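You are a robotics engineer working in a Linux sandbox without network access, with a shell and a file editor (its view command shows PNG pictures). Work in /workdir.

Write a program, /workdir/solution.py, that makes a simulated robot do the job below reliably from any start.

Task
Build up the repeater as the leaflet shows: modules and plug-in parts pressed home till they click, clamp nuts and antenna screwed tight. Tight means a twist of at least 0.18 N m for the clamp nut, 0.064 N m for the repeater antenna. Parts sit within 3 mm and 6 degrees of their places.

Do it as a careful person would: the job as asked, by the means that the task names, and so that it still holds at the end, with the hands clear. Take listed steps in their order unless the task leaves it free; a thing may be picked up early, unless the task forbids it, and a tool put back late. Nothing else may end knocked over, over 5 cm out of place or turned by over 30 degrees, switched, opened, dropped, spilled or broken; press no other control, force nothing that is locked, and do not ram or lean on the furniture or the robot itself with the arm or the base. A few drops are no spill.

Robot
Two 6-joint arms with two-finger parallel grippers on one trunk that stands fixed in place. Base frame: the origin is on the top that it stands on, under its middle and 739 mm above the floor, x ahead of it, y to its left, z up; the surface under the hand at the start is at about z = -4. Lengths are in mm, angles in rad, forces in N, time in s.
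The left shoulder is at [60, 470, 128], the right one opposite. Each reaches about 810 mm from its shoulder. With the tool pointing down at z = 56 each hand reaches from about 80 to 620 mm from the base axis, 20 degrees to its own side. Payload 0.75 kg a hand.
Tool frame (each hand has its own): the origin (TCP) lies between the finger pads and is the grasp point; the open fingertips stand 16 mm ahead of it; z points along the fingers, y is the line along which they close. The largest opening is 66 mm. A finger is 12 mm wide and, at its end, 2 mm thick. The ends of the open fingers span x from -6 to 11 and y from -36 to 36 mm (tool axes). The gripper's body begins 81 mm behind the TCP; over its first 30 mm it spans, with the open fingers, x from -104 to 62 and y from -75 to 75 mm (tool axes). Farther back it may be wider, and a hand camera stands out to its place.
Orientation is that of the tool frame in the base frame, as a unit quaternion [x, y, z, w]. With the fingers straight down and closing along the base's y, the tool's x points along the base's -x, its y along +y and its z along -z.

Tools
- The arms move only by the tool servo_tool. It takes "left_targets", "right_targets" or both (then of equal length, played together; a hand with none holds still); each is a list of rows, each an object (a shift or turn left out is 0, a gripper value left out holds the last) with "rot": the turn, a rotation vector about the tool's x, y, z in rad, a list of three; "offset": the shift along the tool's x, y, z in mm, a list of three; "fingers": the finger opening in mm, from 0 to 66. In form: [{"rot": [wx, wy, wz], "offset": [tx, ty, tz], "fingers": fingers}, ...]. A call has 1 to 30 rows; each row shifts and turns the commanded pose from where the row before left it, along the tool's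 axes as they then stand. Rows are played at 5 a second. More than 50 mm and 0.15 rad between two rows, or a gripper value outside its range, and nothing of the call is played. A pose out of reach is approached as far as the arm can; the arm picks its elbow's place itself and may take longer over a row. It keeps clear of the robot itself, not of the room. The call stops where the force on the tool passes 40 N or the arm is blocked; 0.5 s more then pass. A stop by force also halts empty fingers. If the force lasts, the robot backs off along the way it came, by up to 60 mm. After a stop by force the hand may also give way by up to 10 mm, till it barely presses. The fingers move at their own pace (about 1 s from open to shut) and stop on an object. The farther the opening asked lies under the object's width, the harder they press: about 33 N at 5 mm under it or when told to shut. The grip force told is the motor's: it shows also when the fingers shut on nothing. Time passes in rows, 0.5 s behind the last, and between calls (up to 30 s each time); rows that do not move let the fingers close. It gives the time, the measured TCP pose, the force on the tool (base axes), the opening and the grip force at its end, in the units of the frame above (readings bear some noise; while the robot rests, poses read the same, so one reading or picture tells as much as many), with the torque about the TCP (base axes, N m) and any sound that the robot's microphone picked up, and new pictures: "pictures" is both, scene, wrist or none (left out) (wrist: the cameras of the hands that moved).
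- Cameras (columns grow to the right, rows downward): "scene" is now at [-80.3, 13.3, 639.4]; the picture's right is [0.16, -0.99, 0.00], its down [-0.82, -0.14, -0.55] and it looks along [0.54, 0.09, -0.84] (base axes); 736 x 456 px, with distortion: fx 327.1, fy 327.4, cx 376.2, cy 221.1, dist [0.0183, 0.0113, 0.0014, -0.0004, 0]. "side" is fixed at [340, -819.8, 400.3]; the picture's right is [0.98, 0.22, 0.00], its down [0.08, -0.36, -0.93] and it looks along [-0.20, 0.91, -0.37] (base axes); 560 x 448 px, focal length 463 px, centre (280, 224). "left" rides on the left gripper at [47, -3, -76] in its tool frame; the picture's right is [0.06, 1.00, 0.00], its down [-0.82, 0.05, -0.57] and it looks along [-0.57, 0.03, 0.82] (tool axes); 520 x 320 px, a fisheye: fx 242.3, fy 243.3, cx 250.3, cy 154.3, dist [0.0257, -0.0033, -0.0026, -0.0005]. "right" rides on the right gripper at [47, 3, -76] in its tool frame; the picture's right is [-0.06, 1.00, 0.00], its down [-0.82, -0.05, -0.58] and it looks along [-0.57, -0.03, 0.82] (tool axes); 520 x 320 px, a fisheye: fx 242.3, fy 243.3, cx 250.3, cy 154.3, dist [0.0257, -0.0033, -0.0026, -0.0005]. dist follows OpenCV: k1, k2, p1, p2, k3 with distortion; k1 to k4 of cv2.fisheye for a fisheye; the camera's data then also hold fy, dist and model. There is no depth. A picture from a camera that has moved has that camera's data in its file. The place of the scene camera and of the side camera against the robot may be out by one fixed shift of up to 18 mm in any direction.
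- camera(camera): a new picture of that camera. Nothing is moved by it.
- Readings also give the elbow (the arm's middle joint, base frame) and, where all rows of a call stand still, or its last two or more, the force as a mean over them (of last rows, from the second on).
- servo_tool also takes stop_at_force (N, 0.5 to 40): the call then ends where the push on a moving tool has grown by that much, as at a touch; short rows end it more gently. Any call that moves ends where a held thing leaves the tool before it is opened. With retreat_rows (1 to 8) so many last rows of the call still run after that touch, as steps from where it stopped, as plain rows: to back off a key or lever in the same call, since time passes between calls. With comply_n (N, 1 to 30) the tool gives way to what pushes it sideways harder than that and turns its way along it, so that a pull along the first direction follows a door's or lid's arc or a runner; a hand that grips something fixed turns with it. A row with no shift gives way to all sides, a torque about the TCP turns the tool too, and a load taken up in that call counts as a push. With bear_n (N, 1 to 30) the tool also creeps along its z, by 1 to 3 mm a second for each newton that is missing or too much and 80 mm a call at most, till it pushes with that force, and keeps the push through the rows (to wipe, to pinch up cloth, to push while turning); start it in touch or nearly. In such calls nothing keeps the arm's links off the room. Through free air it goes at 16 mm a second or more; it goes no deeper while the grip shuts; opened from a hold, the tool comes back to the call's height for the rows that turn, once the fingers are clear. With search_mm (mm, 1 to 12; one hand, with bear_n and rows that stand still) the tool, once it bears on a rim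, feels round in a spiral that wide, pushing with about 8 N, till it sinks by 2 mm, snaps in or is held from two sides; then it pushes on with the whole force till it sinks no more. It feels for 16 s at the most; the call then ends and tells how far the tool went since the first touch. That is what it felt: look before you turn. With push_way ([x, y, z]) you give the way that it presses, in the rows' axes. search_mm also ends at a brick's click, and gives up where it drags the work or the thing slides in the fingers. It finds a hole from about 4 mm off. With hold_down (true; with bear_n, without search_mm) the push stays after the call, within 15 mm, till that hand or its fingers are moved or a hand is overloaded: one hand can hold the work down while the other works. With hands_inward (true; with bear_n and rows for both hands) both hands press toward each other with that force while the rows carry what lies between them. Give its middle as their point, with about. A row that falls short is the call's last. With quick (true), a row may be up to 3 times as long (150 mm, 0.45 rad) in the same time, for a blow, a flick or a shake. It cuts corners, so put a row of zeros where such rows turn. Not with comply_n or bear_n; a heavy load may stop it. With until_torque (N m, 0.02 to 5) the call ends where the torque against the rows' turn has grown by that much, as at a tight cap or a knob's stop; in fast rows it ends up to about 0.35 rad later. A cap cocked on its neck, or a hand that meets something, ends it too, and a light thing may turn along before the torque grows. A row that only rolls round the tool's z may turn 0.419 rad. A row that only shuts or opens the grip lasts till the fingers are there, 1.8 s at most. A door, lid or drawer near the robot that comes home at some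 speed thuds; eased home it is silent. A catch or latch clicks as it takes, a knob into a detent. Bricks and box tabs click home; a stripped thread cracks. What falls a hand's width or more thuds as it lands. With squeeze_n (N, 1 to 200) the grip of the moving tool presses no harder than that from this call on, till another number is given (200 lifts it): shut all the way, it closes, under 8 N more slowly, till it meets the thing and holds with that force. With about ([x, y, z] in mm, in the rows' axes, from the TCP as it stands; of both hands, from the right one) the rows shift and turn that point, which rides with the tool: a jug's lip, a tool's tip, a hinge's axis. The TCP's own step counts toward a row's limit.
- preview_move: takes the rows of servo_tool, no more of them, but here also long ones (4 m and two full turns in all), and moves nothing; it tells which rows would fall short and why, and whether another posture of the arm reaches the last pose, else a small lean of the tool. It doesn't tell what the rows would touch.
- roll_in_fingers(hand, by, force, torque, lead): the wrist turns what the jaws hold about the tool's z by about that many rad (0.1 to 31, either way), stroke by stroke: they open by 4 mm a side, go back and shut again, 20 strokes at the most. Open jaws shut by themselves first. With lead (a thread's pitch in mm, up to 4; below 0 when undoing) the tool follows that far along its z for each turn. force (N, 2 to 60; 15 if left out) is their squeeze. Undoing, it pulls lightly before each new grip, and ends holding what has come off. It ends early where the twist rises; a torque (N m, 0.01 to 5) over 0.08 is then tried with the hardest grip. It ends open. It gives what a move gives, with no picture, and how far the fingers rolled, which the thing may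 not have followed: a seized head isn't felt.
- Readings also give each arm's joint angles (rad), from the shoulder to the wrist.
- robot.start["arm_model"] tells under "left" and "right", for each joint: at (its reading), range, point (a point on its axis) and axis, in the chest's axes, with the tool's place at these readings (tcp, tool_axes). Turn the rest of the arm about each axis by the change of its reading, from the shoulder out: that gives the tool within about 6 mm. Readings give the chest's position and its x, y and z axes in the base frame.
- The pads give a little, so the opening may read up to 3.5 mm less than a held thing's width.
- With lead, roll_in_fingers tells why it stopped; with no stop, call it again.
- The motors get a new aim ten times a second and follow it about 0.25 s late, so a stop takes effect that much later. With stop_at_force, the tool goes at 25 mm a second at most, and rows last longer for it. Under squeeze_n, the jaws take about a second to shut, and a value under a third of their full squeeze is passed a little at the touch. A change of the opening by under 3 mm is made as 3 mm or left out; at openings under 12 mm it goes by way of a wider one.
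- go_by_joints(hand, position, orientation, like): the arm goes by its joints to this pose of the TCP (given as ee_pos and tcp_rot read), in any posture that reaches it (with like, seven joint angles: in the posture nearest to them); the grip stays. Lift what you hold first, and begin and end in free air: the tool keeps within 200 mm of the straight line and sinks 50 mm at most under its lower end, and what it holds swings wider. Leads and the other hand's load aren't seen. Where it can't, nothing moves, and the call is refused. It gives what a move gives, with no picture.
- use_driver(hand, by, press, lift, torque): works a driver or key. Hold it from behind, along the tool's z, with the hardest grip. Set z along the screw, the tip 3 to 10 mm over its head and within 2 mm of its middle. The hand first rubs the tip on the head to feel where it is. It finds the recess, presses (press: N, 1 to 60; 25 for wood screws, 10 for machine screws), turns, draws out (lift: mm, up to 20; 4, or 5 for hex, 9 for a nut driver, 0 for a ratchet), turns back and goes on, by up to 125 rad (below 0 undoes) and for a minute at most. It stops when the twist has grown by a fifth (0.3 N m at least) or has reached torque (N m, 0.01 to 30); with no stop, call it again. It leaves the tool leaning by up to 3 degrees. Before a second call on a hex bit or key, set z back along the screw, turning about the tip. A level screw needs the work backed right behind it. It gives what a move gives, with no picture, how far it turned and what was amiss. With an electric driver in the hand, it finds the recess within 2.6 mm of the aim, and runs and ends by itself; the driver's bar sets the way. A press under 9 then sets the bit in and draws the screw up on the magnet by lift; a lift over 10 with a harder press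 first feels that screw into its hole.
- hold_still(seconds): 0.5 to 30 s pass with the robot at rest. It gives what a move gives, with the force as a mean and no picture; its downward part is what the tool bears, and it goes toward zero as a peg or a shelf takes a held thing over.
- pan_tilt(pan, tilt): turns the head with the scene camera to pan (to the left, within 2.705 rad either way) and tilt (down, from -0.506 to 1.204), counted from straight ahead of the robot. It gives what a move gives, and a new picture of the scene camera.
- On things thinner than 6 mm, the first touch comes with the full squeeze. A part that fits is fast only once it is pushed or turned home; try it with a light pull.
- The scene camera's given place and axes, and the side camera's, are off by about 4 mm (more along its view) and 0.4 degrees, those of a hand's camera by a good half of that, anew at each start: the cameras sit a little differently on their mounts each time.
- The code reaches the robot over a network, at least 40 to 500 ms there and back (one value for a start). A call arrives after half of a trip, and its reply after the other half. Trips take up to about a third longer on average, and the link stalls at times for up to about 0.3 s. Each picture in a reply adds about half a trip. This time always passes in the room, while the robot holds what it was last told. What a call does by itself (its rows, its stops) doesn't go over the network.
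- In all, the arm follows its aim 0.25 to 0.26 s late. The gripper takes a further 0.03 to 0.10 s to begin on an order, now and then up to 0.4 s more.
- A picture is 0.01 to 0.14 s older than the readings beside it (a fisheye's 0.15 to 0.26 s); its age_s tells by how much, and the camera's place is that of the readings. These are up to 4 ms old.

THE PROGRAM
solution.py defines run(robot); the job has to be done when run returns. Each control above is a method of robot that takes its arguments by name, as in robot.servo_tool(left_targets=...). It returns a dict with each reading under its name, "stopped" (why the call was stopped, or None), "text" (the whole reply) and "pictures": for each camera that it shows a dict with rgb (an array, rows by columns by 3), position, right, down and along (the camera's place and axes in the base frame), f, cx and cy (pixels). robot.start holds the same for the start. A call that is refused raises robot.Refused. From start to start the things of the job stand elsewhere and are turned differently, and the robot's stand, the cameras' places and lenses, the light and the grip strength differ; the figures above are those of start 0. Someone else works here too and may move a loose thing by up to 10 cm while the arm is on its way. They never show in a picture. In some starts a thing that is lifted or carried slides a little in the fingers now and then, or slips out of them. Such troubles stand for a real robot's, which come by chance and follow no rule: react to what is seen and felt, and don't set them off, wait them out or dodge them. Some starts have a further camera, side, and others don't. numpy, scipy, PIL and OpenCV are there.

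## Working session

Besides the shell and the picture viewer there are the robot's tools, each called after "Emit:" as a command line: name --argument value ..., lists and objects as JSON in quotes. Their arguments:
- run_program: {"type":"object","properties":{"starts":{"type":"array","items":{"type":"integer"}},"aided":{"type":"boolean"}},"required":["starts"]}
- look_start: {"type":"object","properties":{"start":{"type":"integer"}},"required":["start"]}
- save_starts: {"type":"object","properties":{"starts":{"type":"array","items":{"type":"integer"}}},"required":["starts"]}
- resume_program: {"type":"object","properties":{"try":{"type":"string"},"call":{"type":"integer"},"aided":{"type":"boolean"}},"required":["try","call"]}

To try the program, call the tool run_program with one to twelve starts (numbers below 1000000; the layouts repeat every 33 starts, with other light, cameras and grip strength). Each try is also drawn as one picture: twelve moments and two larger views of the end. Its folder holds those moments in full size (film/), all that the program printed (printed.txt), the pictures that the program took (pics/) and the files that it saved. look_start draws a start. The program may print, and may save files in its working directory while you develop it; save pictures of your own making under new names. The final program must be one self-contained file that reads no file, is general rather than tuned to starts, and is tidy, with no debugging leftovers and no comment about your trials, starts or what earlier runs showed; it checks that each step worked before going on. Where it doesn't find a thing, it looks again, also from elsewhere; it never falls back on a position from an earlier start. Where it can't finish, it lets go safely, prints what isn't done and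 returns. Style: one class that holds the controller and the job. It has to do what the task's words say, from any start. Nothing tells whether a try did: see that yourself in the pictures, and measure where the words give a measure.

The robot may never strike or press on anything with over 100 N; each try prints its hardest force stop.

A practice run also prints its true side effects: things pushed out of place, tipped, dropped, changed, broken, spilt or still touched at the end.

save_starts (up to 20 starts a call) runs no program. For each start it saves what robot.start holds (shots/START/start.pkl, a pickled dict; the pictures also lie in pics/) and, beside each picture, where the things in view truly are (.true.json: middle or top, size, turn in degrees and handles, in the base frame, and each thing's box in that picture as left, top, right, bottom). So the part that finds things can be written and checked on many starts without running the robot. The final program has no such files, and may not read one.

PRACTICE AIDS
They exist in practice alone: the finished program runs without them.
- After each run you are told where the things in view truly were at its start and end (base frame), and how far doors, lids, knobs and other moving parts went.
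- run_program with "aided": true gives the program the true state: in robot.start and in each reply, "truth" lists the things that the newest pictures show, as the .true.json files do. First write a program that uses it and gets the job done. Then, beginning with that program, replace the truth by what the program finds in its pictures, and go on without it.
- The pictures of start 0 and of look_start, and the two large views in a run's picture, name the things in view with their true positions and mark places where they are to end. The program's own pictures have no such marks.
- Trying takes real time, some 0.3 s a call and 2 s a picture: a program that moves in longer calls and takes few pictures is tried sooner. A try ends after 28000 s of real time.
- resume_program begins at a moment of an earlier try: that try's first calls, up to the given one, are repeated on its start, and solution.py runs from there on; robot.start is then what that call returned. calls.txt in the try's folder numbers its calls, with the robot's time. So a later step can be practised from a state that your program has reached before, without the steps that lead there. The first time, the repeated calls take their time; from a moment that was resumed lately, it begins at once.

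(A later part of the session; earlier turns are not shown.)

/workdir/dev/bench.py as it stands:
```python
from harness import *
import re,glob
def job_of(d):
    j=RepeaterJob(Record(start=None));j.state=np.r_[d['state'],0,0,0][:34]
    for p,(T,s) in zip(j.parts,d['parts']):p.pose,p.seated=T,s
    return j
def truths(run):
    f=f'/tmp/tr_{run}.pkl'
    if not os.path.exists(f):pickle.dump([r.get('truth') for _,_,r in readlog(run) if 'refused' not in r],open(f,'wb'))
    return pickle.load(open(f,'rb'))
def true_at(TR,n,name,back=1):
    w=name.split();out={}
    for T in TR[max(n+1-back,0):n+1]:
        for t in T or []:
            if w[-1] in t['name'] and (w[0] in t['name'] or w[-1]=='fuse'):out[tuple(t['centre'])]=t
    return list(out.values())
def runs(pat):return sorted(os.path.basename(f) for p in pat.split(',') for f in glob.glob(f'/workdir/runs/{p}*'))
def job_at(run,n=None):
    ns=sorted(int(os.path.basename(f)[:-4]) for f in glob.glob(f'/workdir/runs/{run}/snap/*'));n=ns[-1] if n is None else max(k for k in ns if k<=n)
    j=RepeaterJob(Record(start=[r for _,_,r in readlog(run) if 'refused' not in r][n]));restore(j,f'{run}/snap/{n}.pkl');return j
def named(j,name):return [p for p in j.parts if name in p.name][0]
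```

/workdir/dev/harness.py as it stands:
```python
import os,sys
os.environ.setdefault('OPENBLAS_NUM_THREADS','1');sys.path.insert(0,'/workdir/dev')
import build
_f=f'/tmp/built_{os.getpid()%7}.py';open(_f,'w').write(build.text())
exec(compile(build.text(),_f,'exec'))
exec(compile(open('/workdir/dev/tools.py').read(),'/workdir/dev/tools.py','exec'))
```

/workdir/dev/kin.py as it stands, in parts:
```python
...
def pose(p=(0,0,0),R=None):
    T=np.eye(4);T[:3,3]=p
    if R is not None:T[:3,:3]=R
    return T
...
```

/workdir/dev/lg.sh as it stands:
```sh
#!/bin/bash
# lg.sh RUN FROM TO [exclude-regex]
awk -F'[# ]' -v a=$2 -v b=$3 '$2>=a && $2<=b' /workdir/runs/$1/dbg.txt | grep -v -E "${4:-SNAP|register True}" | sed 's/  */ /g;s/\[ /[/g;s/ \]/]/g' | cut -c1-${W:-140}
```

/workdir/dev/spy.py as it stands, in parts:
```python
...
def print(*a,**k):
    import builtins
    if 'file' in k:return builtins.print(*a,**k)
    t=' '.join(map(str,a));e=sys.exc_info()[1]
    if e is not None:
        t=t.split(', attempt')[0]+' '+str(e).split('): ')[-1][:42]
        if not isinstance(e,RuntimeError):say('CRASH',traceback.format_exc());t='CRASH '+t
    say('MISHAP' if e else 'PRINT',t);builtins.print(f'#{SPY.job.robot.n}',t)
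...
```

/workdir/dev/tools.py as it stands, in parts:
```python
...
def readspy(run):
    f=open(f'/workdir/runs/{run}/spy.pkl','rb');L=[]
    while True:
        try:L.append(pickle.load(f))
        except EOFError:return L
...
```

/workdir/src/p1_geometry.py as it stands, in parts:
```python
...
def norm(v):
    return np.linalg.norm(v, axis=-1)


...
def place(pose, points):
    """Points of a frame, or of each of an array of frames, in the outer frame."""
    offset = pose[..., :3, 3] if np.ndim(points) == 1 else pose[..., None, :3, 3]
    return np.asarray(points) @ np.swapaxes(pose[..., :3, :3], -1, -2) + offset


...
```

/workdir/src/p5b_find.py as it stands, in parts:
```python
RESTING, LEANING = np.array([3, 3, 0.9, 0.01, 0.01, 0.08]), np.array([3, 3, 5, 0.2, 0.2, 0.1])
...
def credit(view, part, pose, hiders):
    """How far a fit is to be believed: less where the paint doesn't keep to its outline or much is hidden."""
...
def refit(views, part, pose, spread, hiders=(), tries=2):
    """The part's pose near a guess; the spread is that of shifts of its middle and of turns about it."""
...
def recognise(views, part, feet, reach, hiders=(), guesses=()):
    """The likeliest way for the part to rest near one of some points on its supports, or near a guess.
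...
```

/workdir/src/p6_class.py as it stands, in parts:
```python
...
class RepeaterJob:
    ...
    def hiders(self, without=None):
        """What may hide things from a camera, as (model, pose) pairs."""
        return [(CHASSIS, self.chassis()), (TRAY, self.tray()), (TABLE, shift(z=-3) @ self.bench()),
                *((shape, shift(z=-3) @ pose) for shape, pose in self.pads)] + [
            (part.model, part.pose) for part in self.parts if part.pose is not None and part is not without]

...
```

```bash
cd /workdir; cat src/p3_vision.py
```

```text
# ---------------------------------------------------------------- pictures

PAINTS = {
    "red": (128, 42, 36), "blue": (45, 67, 124), "green": (42, 87, 47), "yellow": (176, 142, 33),
    "orange": (174, 80, 36), "purple": (79, 49, 112), "teal": (42, 113, 112), "pink": (185, 93, 120),
    "brown": (76, 50, 37), "beige": (182, 164, 123), "gold": (176, 150, 102),
    "light": None, "dark": None, "any": None, "warm": None, "glossy": None,
}
PAINT_NAMES = list(PAINTS)
# Bare metal and glossy black may be lighter or darker than what lies beside them.
TWO_WAY = [PAINT_NAMES.index(paint) for paint in ("any", "glossy")]


def make_view(picture):
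    """A picture with its lens and the camera's pose as the robot reads it."""
    left, _, right = np.linalg.svd(np.stack([picture[k] for k in ("right", "down", "along")], 1))
    rgb, fisheye = np.asarray(picture["rgb"], np.float32), picture.get("model") == "fisheye"
    v, u = np.indices(rgb.shape[:2])
    return balanced(Record(
        rgb=rgb, pose=pose_of(picture["position"], left @ right),
        focal=np.array([picture["f"], picture.get("fy", picture["f"])]), centre=np.array([picture["cx"], picture["cy"]]),
        dist=np.array(picture.get("dist", np.zeros(5)), float), fisheye=fisheye, slopes={}, leniency=0.3,
        clear=np.hypot(u - picture["cx"], v - picture["cy"]) * fisheye < 1.09 * picture["f"]))


def balanced(view):
    """Takes the colour cast out of a view, by the grey things on the bench."""
    pixels = np.argwhere(view.clear[::6, ::6])[:, ::-1] * 6
    colours = view.rgb[pixels[:, 1], pixels[:, 0]]
    colours = colours[(rays_of(view, pixels)[:, 2] < -0.5) & (abs(chroma(colours)) < 0.11)
                      & (colours.min(1) > 65) & (colours.max(1) < 250)]
    cast = np.median(colours / colours.mean(1, keepdims=True), 0) if len(colours) > 40 else 1
    view.rgb = cv2.GaussianBlur(view.rgb / cast, (0, 0), 0.7)
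    return view


def project(view, points):
    """Pixels of points that are given in the camera's frame."""
    x, y, z = np.moveaxis(points, -1, 0)
    k = view.dist
    if view.fisheye:
        r = np.hypot(x, y) + 1e-9
        angle = np.minimum(np.arctan2(r, z), 1.6)
        a2 = angle * angle
        gain = angle * (1 + a2 * (k[0] + a2 * (k[1] + a2 * (k[2] + a2 * k[3])))) / r
        u, v = x * gain, y * gain
    else:
        x, y = x / np.maximum(z, 1), y / np.maximum(z, 1)
        r2 = np.minimum(x * x + y * y, 3.5)
        gain = 1 + r2 * (k[0] + r2 * (k[1] + r2 * k[4]))
        u = x * gain + 2 * k[2] * x * y + k[3] * (r2 + 2 * x * x)
        v = y * gain + k[2] * (r2 + 2 * y * y) + 2 * k[3] * x * y
    return np.stack([u, v], -1) * view.focal + view.centre


def pixels_of(view, points):
    return project(view, place(inverse(view.pose), points))


def rays_of(view, pixels):
    """Directions in the base frame along which pixels look."""
    matrix = np.array([[view.focal[0], 0, view.centre[0]], [0, view.focal[1], view.centre[1]], [0, 0, 1]])
    undistort = cv2.fisheye.undistortPoints if view.fisheye else cv2.undistortPoints
    flat = undistort(np.asarray(pixels, float).reshape(-1, 1, 2), matrix, view.dist).reshape(-1, 2)
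    return unit(np.c_[flat, np.ones(len(flat))] @ view.pose[:3, :3].T)


def lookup(image, pixels):
    """Values of the nearest pixels; zero outside the image."""
    u, v = np.rint(pixels[..., 0]).astype(int), np.rint(pixels[..., 1]).astype(int)
    inside = (u >= 2) & (v >= 2) & (u < image.shape[1] - 2) & (v < image.shape[0] - 2)
    return image[v * inside, u * inside] * inside


def sample(image, pixels):
    return cv2.remap(image, pixels.astype(np.float32), None, cv2.INTER_LINEAR, borderMode=cv2.BORDER_REPLICATE)


def chroma(rgb):
    """Hue and saturation as a complex number that shading leaves alone."""
    r, g, b = np.moveaxis(np.asarray(rgb, np.float32), -1, 0)
    return (r - (g + b) / 2 + 0.866j * (g - b)) / (r + g + b + 25)


def likeness(rgb, paint):
    """Is about one higher on the paint than beside it."""
    if paint == "warm":
        return 2 * (chroma(rgb) / chroma(PAINTS["beige"])).real
    if PAINTS[paint] is None:
        light = 3 * np.log(rgb.mean(-1) + 12)
        return -light - 6 * np.clip(abs(chroma(rgb)) - 0.05, 0, 0.25) if paint in ("dark", "glossy") else light
    ratio = chroma(rgb) / chroma(PAINTS[paint])
    return np.clip(1.3 * (ratio.real - 2 * np.maximum(abs(ratio.imag) - 0.1, 0)), 0, 1.2)


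# ---------------------------------------------------------------- models

def strokes(start, end, front, back, paint, radius=0.0, spacing=2.5):
    """Samples of an edge that shows while its front face is seen and its back face is not."""
    start, end = np.array(start, float), np.array(end, float)
    length = np.linalg.norm(end - start)
    count = int(np.clip(round(length / spacing), 1, 16))
    points = start + np.outer((np.arange(count) + 0.8) / (count + 0.6), end - start)
    rest = np.r_[unit(end - start), front, back, radius, length / count, PAINT_NAMES.index(paint), 1]
    return np.c_[points, np.tile(rest, (count, 1))]


def model(*pieces, mirrors=()):
    """Edges to fit, boxes that fill space and those that may screen the edges, of one or more pieces together.

    Mirrors are edges of bare metal walls: while those are upright, they look like the table.
    """
    edges = []
    for piece in pieces:
        others = [box for other in pieces if other is not piece and piece.boxes for box in other.boxes]
        points, others = piece.edges[:, None, :3], np.reshape(others, (-1, 2, 3))
        edges.append(piece.edges[~((points > others[:, 0] - 0.2) & (points < others[:, 1] + 0.2)).all(2).any(1)])
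    boxes = [box for piece in pieces for box in piece.boxes]
    return Record(edges=np.vstack(edges), boxes=boxes, screens=boxes * (sum(bool(piece.boxes) for piece in pieces) > 1),
                  radius=norm(np.abs(boxes).max(1)).max() + 2, mirrors=mirrors)


def weighted(piece, weight):
    """The piece, with edges that count more or less than others."""
    piece.edges[:, 15] = weight
    return piece


def mark(corners, paint):
    """A flat patch; its corners run anticlockwise as it is seen."""
    corners = np.array(corners, float)
    normal = unit(np.cross(corners[1] - corners[0], corners[2] - corners[1]))
    return Record(boxes=[], edges=np.vstack(
        [strokes(a, b, normal, -normal, paint, spacing=2) for a, b in zip(corners, np.roll(corners, -1, 0))]))


def oblong(middle, width, height, paint, across=EX, up=EY):
    return mark([middle + i * width / 2 * across + j * height / 2 * up
                 for i, j in ((-1, -1), (1, -1), (1, 1), (-1, 1))], paint)


def disc(middle, diameter, paint, up=EY):
    count = int(np.clip(diameter * 1.5, 10, 24))
    angles = np.arange(count)[:, None] * 2 * np.pi / count
    return mark(middle + diameter / 2 / np.cos(np.pi / count) * (np.cos(angles) * EX + np.sin(angles) * up), paint)


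def solid(low, high):
    return Record(edges=np.zeros((0, 16)), boxes=[np.array([low, high], float)])


def block(width, depth, foot, top, paint, rounding=0.0, x=0.0, y=0.0):
    """A box with rounded edges."""
    middle, half = np.array([x, y, (foot + top) / 2]), np.array([width, depth, top - foot]) / 2
    edges = []
    for front, back in itertools.permutations([EX, EY, EZ, -EX, -EY, -EZ], 2):
        along = np.cross(front, back)
        if along.any():
            centre, reach = middle + (front + back) * (half - rounding), along * (half - rounding)
            edges.append(strokes(centre - reach, centre + reach, front, back, paint, rounding))
    return Record(edges=np.vstack(edges), boxes=[np.array([middle - half, middle + half])])


def rod(diameters, levels, paint, x=0.0, y=0.0):
    """An upright round body with these diameters at these levels."""
    diameters, centres = np.broadcast_to(diameters, len(levels)), np.array([(x, y, z) for z in levels], float)
    edges = [np.vstack([strokes(*centres[ends], 0 * EX, 0 * EX, paint, spacing=2) for ends in ([0, -1], [-1, 0])])]
    edges[0][:, 12] = np.interp(edges[0][:, 2], levels, diameters) / 2
    for end, facing in ((-1, 1), (0, -1)):
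        near = disc(centres[end], diameters[end], paint, facing * EY).edges
        near[:, 9:12] = unit(near[:, :3] - centres[end])
        far = np.c_[near[:, :3], -near[:, 3:6], near[:, 9:12], near[:, 6:9], near[:, 12:]]
        edges += [near, far]
    halves = np.outer(diameters[1:] + diameters[:-1], EX + EY) / 4
    return Record(edges=np.vstack(edges), boxes=list(np.stack([centres[:-1] - halves, centres[1:] + halves], 1)[::-1]))


def band(diameter, levels):
    """The edges of a round wall alone."""
    edges = rod(diameter, levels, "light").edges
    edges[:, 9:12] = -edges[:, 6:9]
    return edges[abs(edges[:, 8]) < 0.5]


def hidden(eye, points, boxes, margin, inside):
    """Which points have a box, grown by the margin, between them and the eye, or else lie inside one if that counts."""
    way = 1 / (eye - points + 1e-9).T
    result = np.zeros(len(points), bool)
    for low, high in boxes:
        near, far = (low - margin - points).T * way, (high + margin - points).T * way
        enter, leave = np.maximum.reduce(list(np.minimum(near, far))), np.minimum.reduce(list(np.maximum(near, far)))
        result |= (enter < leave) & ((leave if inside else enter) > 0) & (enter < 1)
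    return result


def unhidden(eye, points, hiders):
    """Which points the eye sees past the (model, pose) hiders."""
    seen = np.ones(len(points), bool)
    if not len(points):
        return seen
    middle = points.mean(0)
    way, breadth = eye - middle, norm(points - middle).max()
    for shape, pose in hiders:
        offset = pose[:3, 3] - middle
        if norm(offset - way * np.clip(offset @ way / (way @ way), 0, 1)) < breadth + shape.radius:
            into = inverse(pose)
            seen &= ~hidden(place(into, eye), place(into, points), shape.boxes, 1.0, True)
    return seen


def outline(sight):
    """The edge samples of a model that a view shows, and how they move with the model."""
    view, edges = sight.view, sight.model.edges
    if tipped(sight.pose):
        edges = np.vstack([edges, *sight.model.mirrors])
    pose = inverse(sight.camera) @ sight.pose
    eye = inverse(pose)[:3, 3]
    gaze = unit(edges[:, :3] - eye)
    front, back = dot(gaze, edges[:, 6:9]), dot(gaze, edges[:, 9:12])
    flat = dot(edges[:, 6:9], edges[:, 9:12]) < -0.9
    shown = (front <= np.where(flat, -0.2, 0)) & (back >= 0)
    edges, gaze = edges[shown], gaze[shown]
    outward = unit(np.cross(gaze, edges[:, 3:6]))
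    own = edges[:, :3] + outward * edges[:, 12:13]
    points = place(pose, own)
    pixels = project(view, points)
    keep = lookup(view.clear, pixels) & ~hidden(eye, own, sight.model.screens, 0.15, False)
    whole = edges[keep, 13].sum()
    keep[keep] = unhidden(sight.camera[:3, 3], place(sight.pose, own[keep]), sight.hiders)
    edges, points, pixels = edges[keep], points[keep], pixels[keep]
    flow = np.stack([project(view, points + 0.01 * axis) - pixels for axis in np.eye(3)], -1) / 0.01
    tangent = np.einsum("nij,nj->ni", flow, edges[:, 3:6] @ pose[:3, :3].T)
    flow = np.concatenate([flow, np.cross((points - pose[:3, 3])[:, None], flow)], -1)
    return Record(pixels=pixels, normals=unit(np.c_[-tangent[:, 1], tangent[:, 0]]), flow=flow,
                  weights=np.minimum(norm(tangent) * edges[:, 13] / 4, 1) * edges[:, 15],
                  paints=edges[:, 14].astype(int), unhidden=edges[:, 13].sum() / (whole + 1e-9))


def find_edges(view, line, reach):
    """How far along its normal each sample's edge lies in the picture, and how clear it is."""
    span = int(np.ceil(reach.max())) + 4
    steps = np.arange(-span, span + 0.1, 0.5)
    colours = sample(view.rgb, line.pixels[:, None] + line.normals[:, None] * steps[:, None])
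    fall = np.zeros(colours.shape[:2])
    for index in np.unique(line.paints):
        level = likeness(colours[line.paints == index], PAINT_NAMES[index])
        drop = level[:, :-6] - level[:, 6:]
        fall[line.paints == index, 3:-3] = abs(drop) if index in TWO_WAY else drop
    change = norm(np.log((colours[:, :-6] + 12) / (colours[:, 6:] + 12)))
    fall[:, 3:-3] = np.maximum(fall[:, 3:-3], view.leniency * np.tanh(2.5 * change))
    peak = (fall >= np.roll(fall, 1, 1)) & (fall >= np.roll(fall, -1, 1)) & (abs(steps) <= reach[:, None])
    merit = np.where(peak, np.tanh(1.5 * fall) * np.exp(-0.7 * (steps / reach[:, None]) ** 2), 0)
    rows = np.arange(len(merit))
    best = np.clip(merit.argmax(1), 6, len(steps) - 7)
    near = colours[rows[:, None], best[:, None] + np.arange(-6, 7)]
    level = dot(near, (near[:, 3] - near[:, 9])[:, None])
    slope = level[:, :-2] - level[:, 2:]
    top = slope[:, 2:-2].argmax(1) + 2
    before, at, after = (slope[rows, top + k] for k in (-1, 0, 1))
    fine = np.clip(0.5 * (before - after) / np.minimum(before - 2 * at + after, -1e-6), -1, 1)
    clarity = np.clip((fall[rows, best] - 0.12) / 0.35, 0, 1) * (merit[rows, best] > 0)
    return steps[best] + 0.5 * (top - 5 + fine), clarity


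def edge_field(view, paint):
    """For each pixel the direction in which the paint ends nearby, as a complex number."""
    if paint not in view.slopes:
        level = cv2.GaussianBlur(likeness(view.rgb, paint).astype(np.float32), (0, 0), 1.3)
        slope = -(cv2.Sobel(level, -1, 1, 0) + 1j * cv2.Sobel(level, -1, 0, 1))
        view.slopes[paint] = (slope / np.hypot(abs(slope), 0.7) * view.clear).astype(np.complex64)
    return view.slopes[paint]


def agreement(view, line, shifts, skip):
    """How much of an outline lies on edges after each shift of its samples, of which some are skipped."""
    pixels, normals, weights, paints = (a[::skip] for a in (line.pixels, line.normals, line.weights, line.paints))
    score, pixels = np.zeros(len(shifts)), pixels + shifts
    for index in np.unique(paints):
        some = paints == index
        slope = lookup(edge_field(view, PAINT_NAMES[index]), pixels[:, some]) * (normals[some] @ [1, -1j])
        along = abs(slope.real) if index in TWO_WAY else slope.real
        score += np.maximum(along - abs(slope.imag), 0) @ weights[some] * skip
    return score


def rough_guesses(sights, lines, flows, count):
    """The likeliest parameters, from a grid along the directions that move the picture most."""
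    flow = np.concatenate(flows)
    _, sizes, ways = np.linalg.svd(flow.reshape(-1, flow.shape[-1]) / np.sqrt(len(flow)), full_matrices=False)
    wide = min(int((sizes > 1.6).sum()), 4)
    if not wide:
        return [np.zeros(flow.shape[-1])]
    pitch = max(2.2, (np.prod(5 * sizes[:wide]) / 24000) ** (1 / wide))
    axes = [np.arange(-int(2.6 * size / pitch), int(2.6 * size / pitch) + 1) * pitch for size in sizes[:wide]]
    grid = np.stack(np.meshgrid(*axes), -1).reshape(-1, wide)
    grid = grid[np.linalg.norm(grid / sizes[:wide], axis=1) <= 2.9]
    trials = (grid / sizes[:wide]) @ ways[:wide]
    score, skip = np.zeros(len(trials)), 1 + len(flow) // 170
    for sight, line, flow in zip(sights, lines, flows):
        score += agreement(sight.view, line, np.tensordot(trials, flow[::skip], (1, 2)), skip)
    score = score / (sum(line.weights.sum() for line in lines) + 1e-9) - 0.006 * dot(trials, trials)
    guesses, floor = [], 0.7 * score.max()
    while len(guesses) < count and (not guesses or score.max() > floor):
        best = score.argmax()
        guesses.append(trials[best])
        score[np.linalg.norm(grid - grid[best], axis=1) < 2.5 * pitch] = -np.inf
    return guesses


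def sight_of(view, shape, pose, camera=None, hiders=()):
    """A model at a pose as a view should show it; hiders are (model, pose) pairs."""
    return Record(view=view, model=shape, pose=pose, camera=view.pose if camera is None else camera, hiders=hiders)


def fit(sights_at, spread, tries=3):
    """Finds the parameters for which the sights that sights_at() lists match their pictures.

    The spread tells how far the parameters may be from zero: one deviation for each, or a
    root of their covariance. The share in the result is the part of the edges that was found.
    """
    root = np.diag(spread) if np.ndim(spread) == 1 else np.asarray(spread)
    size = root.shape[1]

    def relative(scaled):
        return [inverse(sight.camera) @ sight.pose for sight in sights_at(root @ scaled)]

    base = relative(np.zeros(size))
    moves = np.stack([[difference(a, b) * 1e3 for a, b in zip(relative(1e-3 * axis), base)]
                      for axis in np.eye(size)], -1)

    def settle(scaled):
        for reach in (6, 4, 3, 2.5, 2.5):
            tolerance = max(0.3 * reach, 0.8)
            stiffness, pull = np.zeros((size, size)), np.zeros(size)
            found, sought = [], []
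            for sight, move in zip(sights_at(root @ scaled), moves):
                line = outline(sight)
                sought.append(line.weights.sum())
                if not len(line.pixels):
                    found.append(0.0)
                    continue
                gaps, clarity = find_edges(sight.view, line, np.full(len(line.pixels), reach))
                slopes = np.einsum("ni,nij->nj", line.normals, line.flow) @ move
                weights = line.weights * clarity / (1 + (gaps / tolerance) ** 2) ** (1 if reach > 3 else 2)
                weights = weights / (0.25 + 0.01 * weights.sum())
                stiffness += slopes.T @ (slopes * weights[:, None])
                pull += slopes.T @ (gaps * weights)
                found.append((line.weights * clarity / (1 + (gaps / 1.2) ** 4)).sum())
            scaled = scaled + np.linalg.solve(stiffness + np.eye(size), pull - scaled)
        found, sought = np.array(found), np.array(sought)
        return Record(x=root @ scaled, cov=root @ np.linalg.inv(stiffness + np.eye(size)) @ root.T,
                      share=found.sum() / (sought.sum() + 1), shares=found / (sought + 1),
                      found=found, sought=sought, strain=np.linalg.norm(scaled))

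    sights = sights_at(np.zeros(len(root)))
    lines = [outline(sight) for sight in sights]
    guesses = [np.zeros(size)]
    if tries and sum(len(line.pixels) for line in lines):
        guesses = rough_guesses(sights, lines, [line.flow @ move for line, move in zip(lines, moves)], tries)
    return max(map(settle, guesses), key=lambda result: result.share - 0.004 * result.strain ** 2)


def plan_of(view, frame, xs, ys):
    """The picture redrawn from above on the frame's xy plane, and where the view has that plane clear."""
    x, y = np.meshgrid(xs, ys)
    points = place(inverse(view.pose) @ frame, np.c_[x.ravel(), y.ravel(), 0 * x.ravel()]).reshape(*x.shape, 3)
    pixels = project(view, points)
    return sample(view.rgb, pixels), lookup(view.clear, pixels) & (points[..., 2] > 0)


def cover(view, hulls, margin):
    """Marks the convex hulls of sets of points, in the camera's frame, as not clear."""
    covered = np.zeros(view.clear.shape, np.uint8)
    for points in hulls:
        cv2.fillConvexPoly(covered, cv2.convexHull(np.rint(project(view, points)).astype(np.int32)), 1)
    view.clear &= cv2.dilate(covered, cv2.getStructuringElement(cv2.MORPH_ELLIPSE, (2 * margin + 1,) * 2)) == 0
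    view.slopes.clear()
```

```bash
cd /workdir/dev; cat > t100.py <<'E'
from bench import *
run='037_start424';V=[];R=[(n,d) for tag,n,d in readspy(run) if tag=='rec' and 'knob' in d['name']]
good=[d['out'] for n,d in R if n==839][0]
for n,d in R:
    if n>839:break
    j=job_of(d);p=named(j,d['name']);V.append(fat(d['view']))
    if norm((d['out']-good)[:3,3])>40:continue
    vs=V[-d['looks']:];h=j.hiders(p)
    r=recognise(vs,p,d['feet'],d['reach'],h,d['guesses'])
    t=refit(vs,p,good,RESTING,h);cr=max(credit(v,p,t.pose,h) for v in vs)
    print(n,len(vs),round(r.belief,2),r.sure,(place(r.pose,p.middle)-place(good,p.middle)).round(),round(r.pose[:3,2]@good[:3,2],2),'| true',round(t.share*cr,2),t.shares.round(2),round(cr,2),(place(t.pose,p.middle)-place(good,p.middle)).round(),round(t.pose[:3,2]@good[:3,2],2),(d['feet'][0]-place(good,p.middle)).round(),len(d['feet']))
E
python t100.py
```

```text
691 1 0.58 False [14.  3. -0.] 0.99 | true 0.55 [0.55] 1.0 [-4.  1. -0.] 1.0 [  6.   5. -10.] 1
692 2 0.48 False [13.  2. -1.] 0.99 | true 0.63 [0.66 0.58] 1.0 [ 1.  1. -0.] 1.0 [ 14.   3. -10.] 1
693 3 0.43 True [ 4.  4. -0.] 0.69 | true 0.63 [0.63 0.57 0.65] 1.0 [ 2.  1. -1.] 1.0 [ 13.   2. -10.] 1
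696 1 0.69 True [-5.  2. -2.] -0.0 | true 0.54 [0.54] 1.0 [-5.  2.  0.] 1.0 [  2.   0. -10.] 1
697 2 0.69 True [-3.  2.  5.] 0.11 | true 0.53 [0.53 0.51] 1.0 [-5.  1. -0.] 1.0 [ -5.   2. -10.] 1
698 3 0.64 True [-3.  3.  3.] 0.11 | true 0.63 [0.63 0.53 0.68] 1.0 [ 1.  1. -0.] 1.0 [ -4.   2. -10.] 1
700 3 0.57 True [ 1.  2. -2.] -0.0 | true 0.61 [0.53 0.66 0.6 ] 1.0 [1. 2. 0.] 1.0 [ -3.   3. -10.] 1
702 3 0.54 True [ 0.  1. -2.] -0.0 | true 0.68 [0.67 0.62 0.7 ] 1.0 [ 0.  1. -0.] 1.0 [  1.   2. -10.] 1
747 1 0.66 False [2. 1. 6.] -0.15 | true 0.55 [0.55] 1.0 [-0.  1. -0.] 1.0 [  9.   2. -10.] 1
748 2 0.58 True [-3.  2.  5.] -0.09 | true 0.59 [0.55 0.61] 1.0 [-0.  1. -0.] 1.0 [  2.   1. -10.] 1
750 3 0.61 True [ 1.  2. -3.] -0.0 | true 0.62 [0.53 0.6  0.68] 1.0 [-0.  2. -0.] 1.0 [ -3.   2. -10.] 1
752 3 0.59 True [-0.  1. -3.] -0.0 | true 0.59 [0.64 0.68 0.39] 1.0 [-0.  2. -0.] 1.0 [  1.   2. -10.] 1
753 3 0.55 True [ 0.  1. -3.] -0.01 | true 0.61 [0.69 0.52 0.56] 1.0 [ 0.  1. -0.] 1.0 [ -0.   1. -10.] 1
837 1 0.43 False [ -5. -10.  -0.] 0.12 | true 0.67 [0.67] 1.0 [-0.  0. -0.] 1.0 [  2.   3. -10.] 1
838 2 0.68 False [ 0.  1. -1.] 1.0 | true 0.68 [0.63 0.7 ] 1.0 [-0.  1. -1.] 1.0 [ -5. -10. -10.] 1
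839 3 0.69 True [0. 0. 0.] 1.0 | true 0.68 [0.65 0.68 0.67] 1.0 [0. 0. 0.] 1.0 [  0.   1. -10.] 1
```

```bash
cd /workdir; W=170 dev/lg.sh 037_start399 432 475; echo; W=170 dev/lg.sh 037_start399 675 700; echo;  W=170 dev/lg.sh 037_start410 285 325; grep -n "def fingers" -A22 src/p6_class.py
```

```text
#432 1175 fingers 48 -> 48.0 off [0. 0.1 0.3] moved [-0.6 -0.2 -0.5] 0.0
#433 1178 check_seat 0.85/40 [-0.2 0.9 -1.2 0.9 0.2 1.2]
#433 1178 DONE black link
#433 1178 BEGIN rear fuse
#437 1198 inspect rear fuse right 0.87 True [108. 117. 4.] [0. -1. -0.] [0.87]
#437 1198 PLAN rear fuse right w26 c10.8 g1.3 -45>-45 [160. -240. 5.]
#439 1207 approach 0.96/32 [189.3 103.3 -67.1 -74.7 -64.2 62.1]
#441 1211 settle [2.9 -4. 0.2] [-9.4 -8. 3.7]
#445 1222 MISHAP rear fuse the fingers are blocked
#447 1224 fingers 42 -> 41.9 off [0.3 0.2 0.2] moved [1.5 -1.1 0.4] 0.0
#449 1232 inspect rear fuse right 0.82 True [108. 117. 4.] [0. -1. -0.] [0.82]
#449 1232 PLAN rear fuse right w26 c11.4 g1.9 -45>-45 [160. -240. 5.]
#450 1238 approach 0.91/32 [188.8 103.2 -67.7 -74.5 -64.3 62.1]
#452 1242 settle [3. -4.8 0.7] [-9.4 -8.1 4.]
#456 1252 MISHAP rear fuse the fingers are blocked
#458 1254 fingers 42 -> 40.9 off [-0. -0.2 -0.] moved [1.7 -0.7 0.4] 0.1
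#460 1263 inspect rear fuse right 0.86 True [108. 117. 4.] [0. -1. -0.] [0.86]
#460 1263 PLAN rear fuse right w26 c12.1 g2.5 -43>-45 [160. -240. 5.]
#462 1270 approach 0.94/33 [189.4 102.9 -67.3 -75.1 -64.8 61.8]
#464 1274 settle [3.1 -4.5 0.1] [-9.7 -7.7 4.]
#469 1286 fingers 0 -> 24.8 off [3.6 -3.3 1.1] moved [-1.1 1.4 -0.9] 28.5
#470 1288 grip 0.68/35 [0.2 -0.4 -0.6 0. 0.2 0.1]
#472 1300 grip 0.74/35 [0.1 -0.1 1. -0.8 0.4 0.]

#675 1856 fingers 24 -> 24.2 off [0. 0. 0.] moved [0.4 -0.2 0.] 0.8
#676 1858 check_seat 0.86/36 [0.1 0.5 3.1 3.4 1.1 -0.8]
#679 1868 press right 6 [1.2 -1. 1.8] [4.3 6.1 3.6]
#680 1870 press right 8 [1.4 -0.8 1.7] [7.2 10. 11.6]
#681 1872 press right 13 [1.4 -0.7 1.6] [2.4 2.8 14.6]
#682 1873 servo_tool: None | heard: snap
#682 1873 press right 18 [1.2 -0.6 0.2] [-4.1 -6. 16.7]
#683 1875 DONE pink crystal
#683 1875 BEGIN squelch knob
#684 1880 inspect squelch knob right 0.83 True [439. 63. 7.] [-0. -0. 1.] [0.83]
#684 1880 neighbour plan key 0.13/23
#684 1880 SEARCH plan key None .05 .05 .12
#684 1880 neighbour antenna 0.06/45
#684 1880 SEARCH antenna [271. -89. 26.] .41 .41 .34 .33 .47 .51 .35 .21 .18 .62* .00 .00
#684 1880 PLAN squelch knob right w20 c0.4 g0.3 -15>-15 seat
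#685 1889 approach 0.88/30 [410.9 51.7 -73.7 0.2 -0.2 -110.1]
#687 1893 settle [2.9 -1.4 10.1] [-1.8 -2.6 21.]
#687 1893 MISHAP squelch knob the fingers are blocked
#689 1895 fingers 36 -> 36.0 off [-0. 0.2 0.3] moved [0.7 -0.3 0.2] 0.2
#691 1902 inspect squelch knob right 0.93 True [439. 63. 7.] [-0. 0. 1.] [0.93]
#691 1902 neighbour plan key 0.09/27
#691 1902 SEARCH plan key [362. -109. 21.] .46 .46 .53* .10
#691 1902 neighbour antenna 0.04/45
#691 1902 SEARCH antenna [332. 64. 26.] .38 .41 .80*
#691 1902 PLAN squelch knob right w20 c1.0 g0.9 -15>-15 seat
#692 1910 approach 0.90/31 [410.6 51.5 -73.9 0.1 -0.1 -95.4]
#695 1915 fingers 0 -> 18.6 off [1.6 -0.7 1.3] moved [-0.2 0.7 0.] 29.1
#696 1918 grip 0.80/37 [0.2 -0.1 1. -0. 0.3 -0.]
#698 1926 grip 0.74/37 [-0. -0. 0.8 0.1 -0.3 0.]
#699 1928 grip 0.77/37 [-0.1 0.2 0.5 0.1 -0.2 0.]

#285 774 grip 0.66/54 [0. 0.1 -0.1 0.6 0.2 0.]
#285 774 miss [-0. 0.1 6. 0.5 0.1 0.] [6.4 9.7 11.7] IN aim [0. 0.] lag [-0.2 -0.2 1.5]
#288 778 fingers 29 -> 29.4 off [-0. -0. 0.1] moved [0. 0. 0.] 0.1
#289 781 check_seat 0.93/40 [-0.1 -0.3 6.4 -0.1 1. 0.]
#292 792 settle [1. 1.4 2.7] [-10.1 -13.6 -2.9]
#296 802 MISHAP right clamp nut the fingers are blocked
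#298 806 fingers 42 -> 41.4 off [0. -0.4 -0.9] moved [0. 0. 0.] 0.0
#300 811 inspect right clamp nut right 0.94 False [116. 46. 96.] [0. 0. 1.] [0.94]
#300 811 neighbour black link 0.54/35
#302 818 settle [0.5 1.9 2.6] [-5.5 -7.4 -0.9]
#306 828 MISHAP right clamp nut the fingers are blocked
#308 830 fingers 41 -> 41.1 off [0.2 0.3 -0.3] moved [0. 0. 0.] 0.0
#310 836 inspect right clamp nut right 0.90 False [116. 46. 95.] [-0. 0. 1.] [0.9]
#310 836 neighbour black link 0.49/35
#319 856 stroke 5.3 0.11 False 5.29 [-0.3 0.6 3.5] [5.8 6. 9.8] -0.01 24.9 26.0
#324 867 stroke 5.3 0.11 False 5.29 [-0.2 -0.6 2.3] [8.9 11.5 6.5] 0.08 24.9 25.2
228:    def fingers(self, hand, width, **options):
229-        self.command("servo_tool", **{f"{hand}_targets": [{"fingers": float(width)}, {}]}, **options)
230-
231-    # ------------------------------------------------------------ seeing
232-
233-    def camera_of(self, view, state, jitter=np.zeros(6)):
234-        """The true pose of a view's camera by a calibration."""
235-        if view.hand is None:
236-            return nudged(view.given, jitter)
237-        tool = tool_at(view.hand, view.joints + state[ZEROS[view.hand]] + jitter)
238-        return tool @ nudged(self.mounts[view.hand], state[MOUNTS[view.hand]])
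239-
240-    def last_view(self, camera):
241-        """The view of the last reply, with the robot's own parts marked as not clear."""
242-        view = make_view(self.reading["pictures"][camera])
243-        view.hand, view.given = camera if camera in HANDS else None, view.pose
244-        if view.hand:
245-            view.joints = joints_for(camera, self.read_pose(camera))
246-            view.pose = self.camera_of(view, self.state)
247-            if self.held:
248-                self.held.pose = self.tool(camera) @ self.grip
249-            corners = place(inverse(view.pose) @ self.tool(camera), finger_corners(self.opening(camera), FINGER[:, 0]))
250-            cover(view, np.concatenate([corners[:, 1:], corners[:, :-1]], 2).reshape(-1, 8, 3), 3)
```

```bash
cd /workdir; sed -n 1,230p src/p6_class.py
```

```text
# ---------------------------------------------------------------- the job

# What the pictures calibrate: the joints' zeros, the cameras' mounts and the places of bench, chassis and tray.
ZEROS = {"left": slice(0, 6), "right": slice(6, 12)}
MOUNTS = {"left": slice(12, 18), "right": slice(18, 24)}
BENCH_PLACE, CHASSIS_PLACE, TRAY_PLACE = slice(24, 28), slice(28, 31), slice(31, 34)
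FIRST_DOUBT = np.r_[[0.012, 0.012, 0.012, 0.035, 0.035, 0.035] * 2, [2, 2, 2, 0.004, 0.004, 0.004] * 2,
                    12, 12, 6, 0.04, 7, 7, 0.03, 0.1, 0.1, 0.001]
DRIFT = np.r_[[0.0003] * 12, [0.03, 0.03, 0.03, 0.0001, 0.0001, 0.0001] * 2,
              0.02, 0.02, 0.02, 0, 0.15, 0.15, 0.001, 0.1, 0.1, 0.0005]
SHOVE = np.array([12, 12, 0.06])
OPEN, PICK_GAPE, SEAT_GAPE = 66.0, 12.0, 3.0
REGRASP, ATTEMPTS, UNCLEAR = 4.0, 8, 0.4
LEVER = np.array([1, 1, 1, 150, 150, 150])
# How far below the rim of its seat a part is aimed as it lands, and with what push.
LANDINGS = {**dict.fromkeys(PLUGS, (6, 7)), "module": (6, 1), "bar": (6, 1), "nut": (2, 1), "antenna": (7, 2)}
TORQUES, PITCH, STROKE = {"nut": 0.18, "antenna": 0.064}, 1.0, 5.3
# Points of the bench that each hand looks at in a survey, and its bearing in degrees.
OUTLOOKS = {"right": [(330, -150, 0), (150, 30, 180), (300, 160, 120), (390, 240, 40), (420, 10, 90)],
            "left": [(60, -150, 0), (20, 80, 180), (-60, 0, -90), (-150, -140, -90), (-280, 80, -60), (-450, 0, 0)]}


class RepeaterJob:
    """Drives the robot and builds the repeater."""

    def __init__(self, robot):
        self.robot, self.reading = robot, robot.start
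        self.state, self.doubt = np.zeros(len(FIRST_DOUBT)), np.diag(FIRST_DOUBT ** 2)
        self.aims = dict.fromkeys(HANDS)
        self.senses = {hand: np.zeros(6) for hand in HANDS}
        self.push, self.clicked, self.jolted = 0.0, False, set()
        self.goals, self.mounts, self.dice = {}, {}, np.random.default_rng(0)
        self.parts, self.pads = kit(), []
        self.held = self.grip = self.busy = None
        self.grips, self.shares = [], []

    # ------------------------------------------------------------ where things are

    def read_pose(self, hand):
        return pose_of(self.reading[f"{hand}_ee_pos"], Rotation.from_quat(self.reading[f"{hand}_tcp_rot"]).as_matrix())

    def joints(self, hand):
        return joints_for(hand, self.read_pose(hand)) + self.state[ZEROS[hand]]

    def tool(self, hand):
        return tool_at(hand, self.joints(hand))

    def opening(self, hand):
        return self.reading[f"{hand}_grip_width"]

    def bench(self, state=None):
        x, y, z, yaw = (self.state if state is None else state)[BENCH_PLACE]
        return shift(x, y, z) @ turn("z", yaw)

    def chassis(self, state=None):
        x, y, yaw = (self.state if state is None else state)[CHASSIS_PLACE]
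        return self.bench(state) @ shift(x, y) @ turn("z", yaw)

    def tray(self, state=None):
        x, y, yaw = (self.state if state is None else state)[TRAY_PLACE]
        return self.bench(state) @ shift(*TRAY_AT + (x, y, 0)) @ turn("z", yaw) @ shift(*-TRAY_AT)

    def bodies(self, without=None):
        """Everything that stands in the way, as (model, pose) pairs."""
        # An arm's base is as far ahead of its given place as the tool is of its reading.
        leads = [(tool_at(hand, PARKED + self.state[ZEROS[hand]]) - tool_at(hand, PARKED))[0, 3] for hand in HANDS]
        bench, bases = self.bench(), [(shape, shift(lead) @ pose) for (shape, pose), lead in zip(ARM_BASES, np.repeat(leads, 2))]
        fixed = [(TABLE, bench), (TRAY, self.tray()), (ROOM, bench), (OTHER_KIT, bench), (CHASSIS, self.chassis()),
                 (LEAFLET, bench @ LEAFLET_AT), (STAND, np.eye(4)), *bases, *self.pads]
        return fixed + [(part.model, part.pose) for part in self.parts
                        if part.pose is not None and part is not without and part is not self.held]

    def hiders(self, without=None):
        """What may hide things from a camera, as (model, pose) pairs."""
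        return [(CHASSIS, self.chassis()), (TRAY, self.tray()), (TABLE, shift(z=-3) @ self.bench()),
                *((shape, shift(z=-3) @ pose) for shape, pose in self.pads)] + [
            (part.model, part.pose) for part in self.parts if part.pose is not None and part is not without]

    def own_room(self, hand, joints, width):
        """How much nearer to the arm's base the robot, which goes by its readings, would let the hand come."""
        tools = tool_at(hand, joints - self.state[ZEROS[hand]])
        return clearance(balls_at(tools, np.r_[HAND_BALLS, finger_balls(width)]), ARM_BASES, 40.0) - 10

    def room_at(self, hand, joints, width, bodies):
        """How much room the arm has at each of these joint angles; less than none where it would pick another posture."""
        _, fore, tool = arm_frames(hand, joints)
        balls = [balls_at(tool, np.r_[HAND_BALLS, finger_balls(width)]), balls_at(fore, FOREARM_BALLS)]
        if self.held:
            balls.append(balls_at(tool @ self.grip, self.held.balls))
        room = np.minimum(clearance(np.concatenate(balls, -2), bodies), self.own_room(hand, joints, width))
        return np.where(abs(joints_for(hand, tool) - joints).max(-1) < 0.01, room, -99)

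    # ------------------------------------------------------------ moving

    def play(self, hand, path, fingers=None, push=0.0, **options):
        """Moves along true joint angles, one row each, and ends pushing down with about this force."""
        if self.aims[hand] is None:
            self.take_aim(hand)
        rows = []
        for goal, self.push in zip(path, np.linspace(self.push, push, len(path) + 1)[1:]):
            self.senses[hand] = np.clip(self.senses[hand] + (goal - self.goals[hand]) / 0.0007, -1, 1)
            self.goals[hand] = goal
            for pose in between(self.aims[hand], self.aim_for(hand, goal), 49, 0.148):
                step = step_of(inverse(self.aims[hand]) @ pose)
                if norm(step[:3]) < 0.6 and norm(step[3:]) < 0.006:
                    rows.append({})
                else:
                    rows.append({"offset": step[:3].tolist(), "rot": step[3:].tolist()})
                    self.aims[hand] = pose
        if fingers is not None:
            rows[0]["fingers"] = float(fingers)
        chunks = np.array_split(rows, (len(rows) + 29) // 30)
        for chunk in chunks:
            extra = options if chunk is chunks[-1] else {**options, "pictures": "none"}
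            self.command("servo_tool", **{f"{hand}_targets": list(chunk)}, **extra)
            if self.reading["stopped"]:
                raise RuntimeError(self.reading["stopped"])
            if "out of reach" in self.reading["text"]:
                self.jolted.add(hand)
                if norm(self.lag(hand) * LEVER) > 10 + push:
                    self.take_aim(hand)
                    raise RuntimeError("out of reach")

    def command(self, control, **arguments):
        """Calls a control and keeps its reply. After a stop the commanded poses are the measured ones."""
        self.reading = getattr(self.robot, control)(**arguments)
        self.clicked |= any("heard" in line and ("snap" in line or "click" in line)
                            for line in self.reading["text"].splitlines())
        if self.reading["stopped"]:
            self.push, self.jolted = 0.0, set(HANDS)
            for hand in HANDS:
                self.aims[hand], self.goals[hand] = self.read_pose(hand), self.joints(hand)

    def aim_for(self, hand, goal):
        """The pose to command so that the joints, with their sag and friction, come to the goal."""
        sag = sag_of(hand, goal, self.push)
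        trail = (FRICTION + FRICTION_SHARE * abs(sag)) * self.senses[hand]
        return tool_at(hand, goal - self.state[ZEROS[hand]] - sag + trail)

    def take_aim(self, hand):
        """Sets the commanded pose, from which rows count, to a known one."""
        self.goals[hand], self.senses[hand] = self.joints(hand), np.zeros(6)
        aim = self.aims[hand] = self.aim_for(hand, self.goals[hand])
        self.jolted.discard(hand)
        self.command("go_by_joints", hand=hand, position=aim[:3, 3].tolist(), like=list(self.reading[f"{hand}_joint angles"]),
                     orientation=Rotation.from_matrix(aim[:3, :3]).as_quat().tolist())

    def lag(self, hand):
        """The step from the tool's goal to where it is."""
        return difference(self.tool(hand), tool_at(hand, self.goals[hand]))

    def trim(self, hand):
        """Learns from where a move through free air ended."""
        lag = self.lag(hand)
        self.aims[hand] = nudged(self.aims[hand], lag * np.clip(norm(lag * LEVER) / 7, 0.3, 0.9))
        if norm(lag * LEVER) > 9:
            self.jolted.add(hand)

    def settle(self, hand):
        """Brings the tool nearer to its goal, from a little above it, if it has come to rest off it."""
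        goal = tool_at(hand, self.goals[hand])
        for _ in range(2):
            if 2.5 < norm(self.lag(hand)[:3]) < 10:
                self.glide(hand, shift(z=8 + max(self.lag(hand)[2], 0)) @ goal, 2, 2)
                self.trim(hand)
                self.glide(hand, goal, 1.5, 2)
        if norm(self.lag(hand)[:3]) > 5:
            raise RuntimeError("the fingers are blocked")

    def route(self, hand, goal):
        """The shortest free path of joint angles to the goal, by way of some postures around the straight one."""
        if joint_room(goal) < -0.1:
            raise RuntimeError("out of reach")
        ends, bodies, width = np.array([self.joints(hand), goal]), self.bodies(), self.opening(hand)
        tools = tool_at(hand, ends)
        ends = joints_for(hand, tools)
        rooms = self.room_at(hand, ends, width, bodies)

        def free(start, end):
            dense = np.linspace(start, end, 2 * len(joint_path(start, end)) + 1)
            away = norm(tool_at(hand, dense)[:, None, :3, 3] - tools[:, :3, 3])
            return (self.room_at(hand, dense, width, bodies) >= np.minimum((rooms - 1.5 + 0.15 * away).min(1), 15)).all()

        scatter = self.dice.random((3, 150, 6))
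        near = ends[0] + scatter[0] * (goal - ends[0]) + scatter[1] - 0.5 + scatter[2, :, :1] * (0, -0.7, 0, 0, 0, 0)
        near = np.vstack([joints_for(hand, shift(z=z) @ tools) for z in (40, 90, 160)] + [PARKED, near])
        near = np.clip(near, JOINTS_LOW, JOINTS_HIGH)
        stops = np.r_[ends, near[self.room_at(hand, near, width, bodies) > 8]]
        lengths, tested = rows_for(stops[:, None] - stops) + 3, set()
        for _ in range(400):
            before, way = csgraph.dijkstra(lengths, indices=1, return_predecessors=True)[1], [0]
            if before[0] < 0:
                break
            while way[-1] != 1:
                way.append(before[way[-1]])
            legs = list(zip(way, way[1:]))
            blocked = [(a, b) for a, b in legs if (a, b) not in tested and not free(stops[a], stops[b])]
            if not blocked:
                return np.vstack([[*joint_path(stops[a], stops[b]), stops[b]] for a, b in legs])
            tested.update(legs)
            for a, b in blocked:
                lengths[a, b] = lengths[b, a] = 0
        raise RuntimeError("no free way for the arm")

    def travel(self, hand, goal, **options):
        """Takes a hand to these joint angles, after the other one has made room."""
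        if self.busy != hand:
            self.park()
        self.busy = hand
        if hand in self.jolted:
            self.take_aim(hand)
        self.play(hand, [*self.route(hand, goal), goal], **options)
        self.trim(hand)

    def glide(self, hand, pose, stride=12, rests=0, **options):
        """Moves the tool straight to a pose, by the stride in each row."""
        path = joints_for(hand, between(tool_at(hand, self.goals[hand]), pose, stride))
        if joint_room(path).min() < -0.1:
            raise RuntimeError("out of reach")
        self.play(hand, [*path] + [path[-1]] * rests, **options)

    def relax(self, hand, push=0.0, goal=None, **options):
        """Lets the arm rest without strain where it is, or at joint angles nearby."""
        self.goals[hand], self.senses[hand] = self.joints(hand) if goal is None else goal, np.zeros(6)
        self.play(hand, [self.goals[hand]] * 2, push=push, **options)

    def fingers(self, hand, width, **options):
        self.command("servo_tool", **{f"{hand}_targets": [{"fingers": float(width)}, {}]}, **options)
```

```bash
cd /workdir/dev; cat t44.py; python t44.py 037_start410 290 318; python t44.py 037_start399 440 446; python cr.py 4 330 110+ 037_start399:fuse:437:450:rec,approach 037_start399:knob:684:692:rec,approach
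```

```text
from bench import *
run=sys.argv[1];L=[x for x in readlog(run) if 'refused' not in x[2]];a,b=map(int,sys.argv[2:4]);j=job_at(run,a)
for n in range(a,b+1):
    j.reading=r=L[n][2];h='left' if 'left_targets' in L[n][1] or L[n][1].get('hand')=='left' else 'right';T=j.tool(h);rows=L[n][1].get(h+'_targets',[])
    print(n,h,len(rows),'cmd',(T[:3,:3]@sum((np.array(x.get('offset',[0,0,0])) for x in rows),np.zeros(3))).round(1),'at',T[:3,3].round(1),j.joints(h).round(3)[:3],r[h+'_contact_force'],j.opening(h))
290 right 17 cmd [  1.5   1.4 -14.1] at [388.9 -14.9 150.9] [0.96 0.74 0.69] [5.7, 8.4, 4.7] 37.5
291 right 17 cmd [ 1.   0.1 -0.8] at [389.3 -15.6 146.6] [0.94 0.75 0.69] [-6.6, -7.3, -2.8] 37.5
292 right 10 cmd [  2.1   0.1 -47.3] at [391.3 -13.9 102.9] [0.94 0.82 0.71] [-7.2, -8.9, -1.2] 37.5
293 right 8 cmd [-0.9 -0.9 10.7] at [390.8 -14.8 113.4] [0.94 0.83 0.66] [-12.6, -16.2, -4.7] 37.5
294 right 10 cmd [-0.8 -1.   1.8] at [390.7 -15.6 102.8] [0.94 0.81 0.72] [14.7, 19.7, 2.0] 37.5
295 right 8 cmd [ 0.5  0.6 -2.9] at [391.  -15.6 113. ] [0.94 0.82 0.68] [-8.3, -10.8, -3.2] 37.5
296 right 10 cmd [-0.9 -0.7  2. ] at [391.5 -15.2 106.5] [0.94 0.82 0.69] [12.1, 15.6, 2.9] 37.5
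297 right 2 cmd [ 0.6  1.2 -0.4] at [391.5 -15.5 105.6] [0.94 0.82 0.7 ] [6.8, 8.8, 0.3] 37.5
298 right 2 cmd [0. 0. 0.] at [391.5 -15.5 105.6] [0.94 0.82 0.7 ] [-1.8, -1.0, -1.2] 41.4
299 right 8 cmd [-3.2 -2.7 57.3] at [391.4 -16.4 154.4] [0.94 0.75 0.67] [1.2, 1.9, -4.4] 41.4
300 right 12 cmd [ -9.5  12.5 -26.9] at [370.   -7.2 137.6] [1.13 0.72 0.83] [9.2, 21.5, 1.9] 66.0
301 right 12 cmd [19.   1.2 -2.6] at [389.  -17.2 147.4] [0.94 0.73 0.72] [-9.9, -13.4, -4.8] 36.9
302 right 10 cmd [  0.7   0.6 -47.5] at [390.7 -13.6 103. ] [0.94 0.82 0.7 ] [-3.1, -3.2, 1.7] 36.9
303 right 8 cmd [-0.9 -0.8 10.5] at [389.6 -14.8 112.6] [0.94 0.83 0.66] [-12.0, -16.9, -4.1] 36.9
304 right 10 cmd [-0.5 -1.   2.4] at [389.9 -15.  104.2] [0.94 0.82 0.71] [13.6, 18.4, 3.0] 36.9
305 right 8 cmd [ 0.5  0.6 -1.7] at [389.3 -15.  112.9] [0.94 0.82 0.67] [-13.0, -15.7, -4.8] 36.9
306 right 10 cmd [-0.4 -1.   1.5] at [390.6 -15.3 106.4] [0.94 0.82 0.69] [11.2, 14.8, 2.1] 36.9
307 right 2 cmd [ 0.4  0.8 -0.8] at [390.8 -15.  106.1] [0.94 0.82 0.7 ] [11.0, 14.3, 3.6] 36.9
308 right 2 cmd [0. 0. 0.] at [390.8 -15.  106.1] [0.94 0.82 0.7 ] [-2.4, -2.3, -0.8] 41.1
309 right 8 cmd [-3.7 -3.2 55.9] at [390.2 -16.3 158. ] [0.94 0.73 0.7 ] [13.8, 18.3, 4.1] 41.1
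310 right 12 cmd [ -9.4  13.2 -25.1] at [371.5  -8.3 138.4] [1.12 0.72 0.83] [4.1, 7.1, -1.7] 66.0
311 right 12 cmd [18.3  1.6 -3.2] at [390.6 -16.9 148.7] [0.94 0.74 0.69] [-12.3, -16.4, -5.9] 36.9
312 right 10 cmd [ -0.8  -0.5 -47.9] at [391.  -16.3 101.2] [0.94 0.82 0.71] [-10.5, -12.9, -1.6] 36.9
313 right 2 cmd [-0.4 -0.2  6.7] at [390.9 -16.3 104.7] [0.94 0.82 0.69] [-10.8, -14.6, -5.1] 36.9
314 right 2 cmd [0. 0. 0.] at [390.1 -15.4 105.3] [0.94 0.82 0.69] [-10.0, -13.7, -0.5] 24.9
315 right 2 cmd [-0.3 -0.6 -4.7] at [390.6 -15.1 105.1] [0.94 0.82 0.69] [-0.5, -1.8, 4.2] 24.9
316 right 13 cmd [0. 0. 0.] at [390.  -14.8 104.1] [0.94 0.82 0.69] [5.8, 6.0, 9.8] 24.9
317 right 2 cmd [0.3 0.6 4.7] at [390.  -14.8 104.1] [0.94 0.82 0.69] [-12.1, -15.6, -0.3] 24.9
318 right 2 cmd [0. 0. 0.] at [390.  -14.8 104.1] [0.94 0.82 0.69] [-1.3, -3.0, -0.2] 36.9
440 right 4 cmd [  0.9  10.8 -17.9] at [498.  -72.   44.8] [0.55 0.67 1.37] [-9.0, -6.5, 2.1] 37.8
441 right 9 cmd [  2.5  27.5 -28.6] at [502.7 -48.7  16.2] [0.59 0.77 1.3 ] [-9.6, -8.0, 3.8] 37.8
442 right 7 cmd [ 1.8  1.6 26.3] at [503.1 -48.6  21.4] [0.59 0.76 1.29] [1.0, -0.9, -7.2] 37.8
443 right 8 cmd [ -8.4   0.  -28.7] at [503.1 -47.6  20.9] [0.59 0.76 1.29] [3.8, 0.0, 5.0] 37.5
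444 right 9 cmd [ 5.4  3.3 36. ] at [497.9 -41.3  34. ] [0.6  0.74 1.28] [4.6, 3.3, -6.1] 37.8
445 right 11 cmd [ -4.8  -6.1 -40.5] at [503.7 -43.5  26.7] [0.59 0.76 1.29] [4.4, 2.1, 12.4] 37.5
446 right 2 cmd [ 7.6  1.1 22.3] at [504.  -43.3  26.9] [0.59 0.75 1.29] [2.9, 0.9, 0.5] 37.8
8
```

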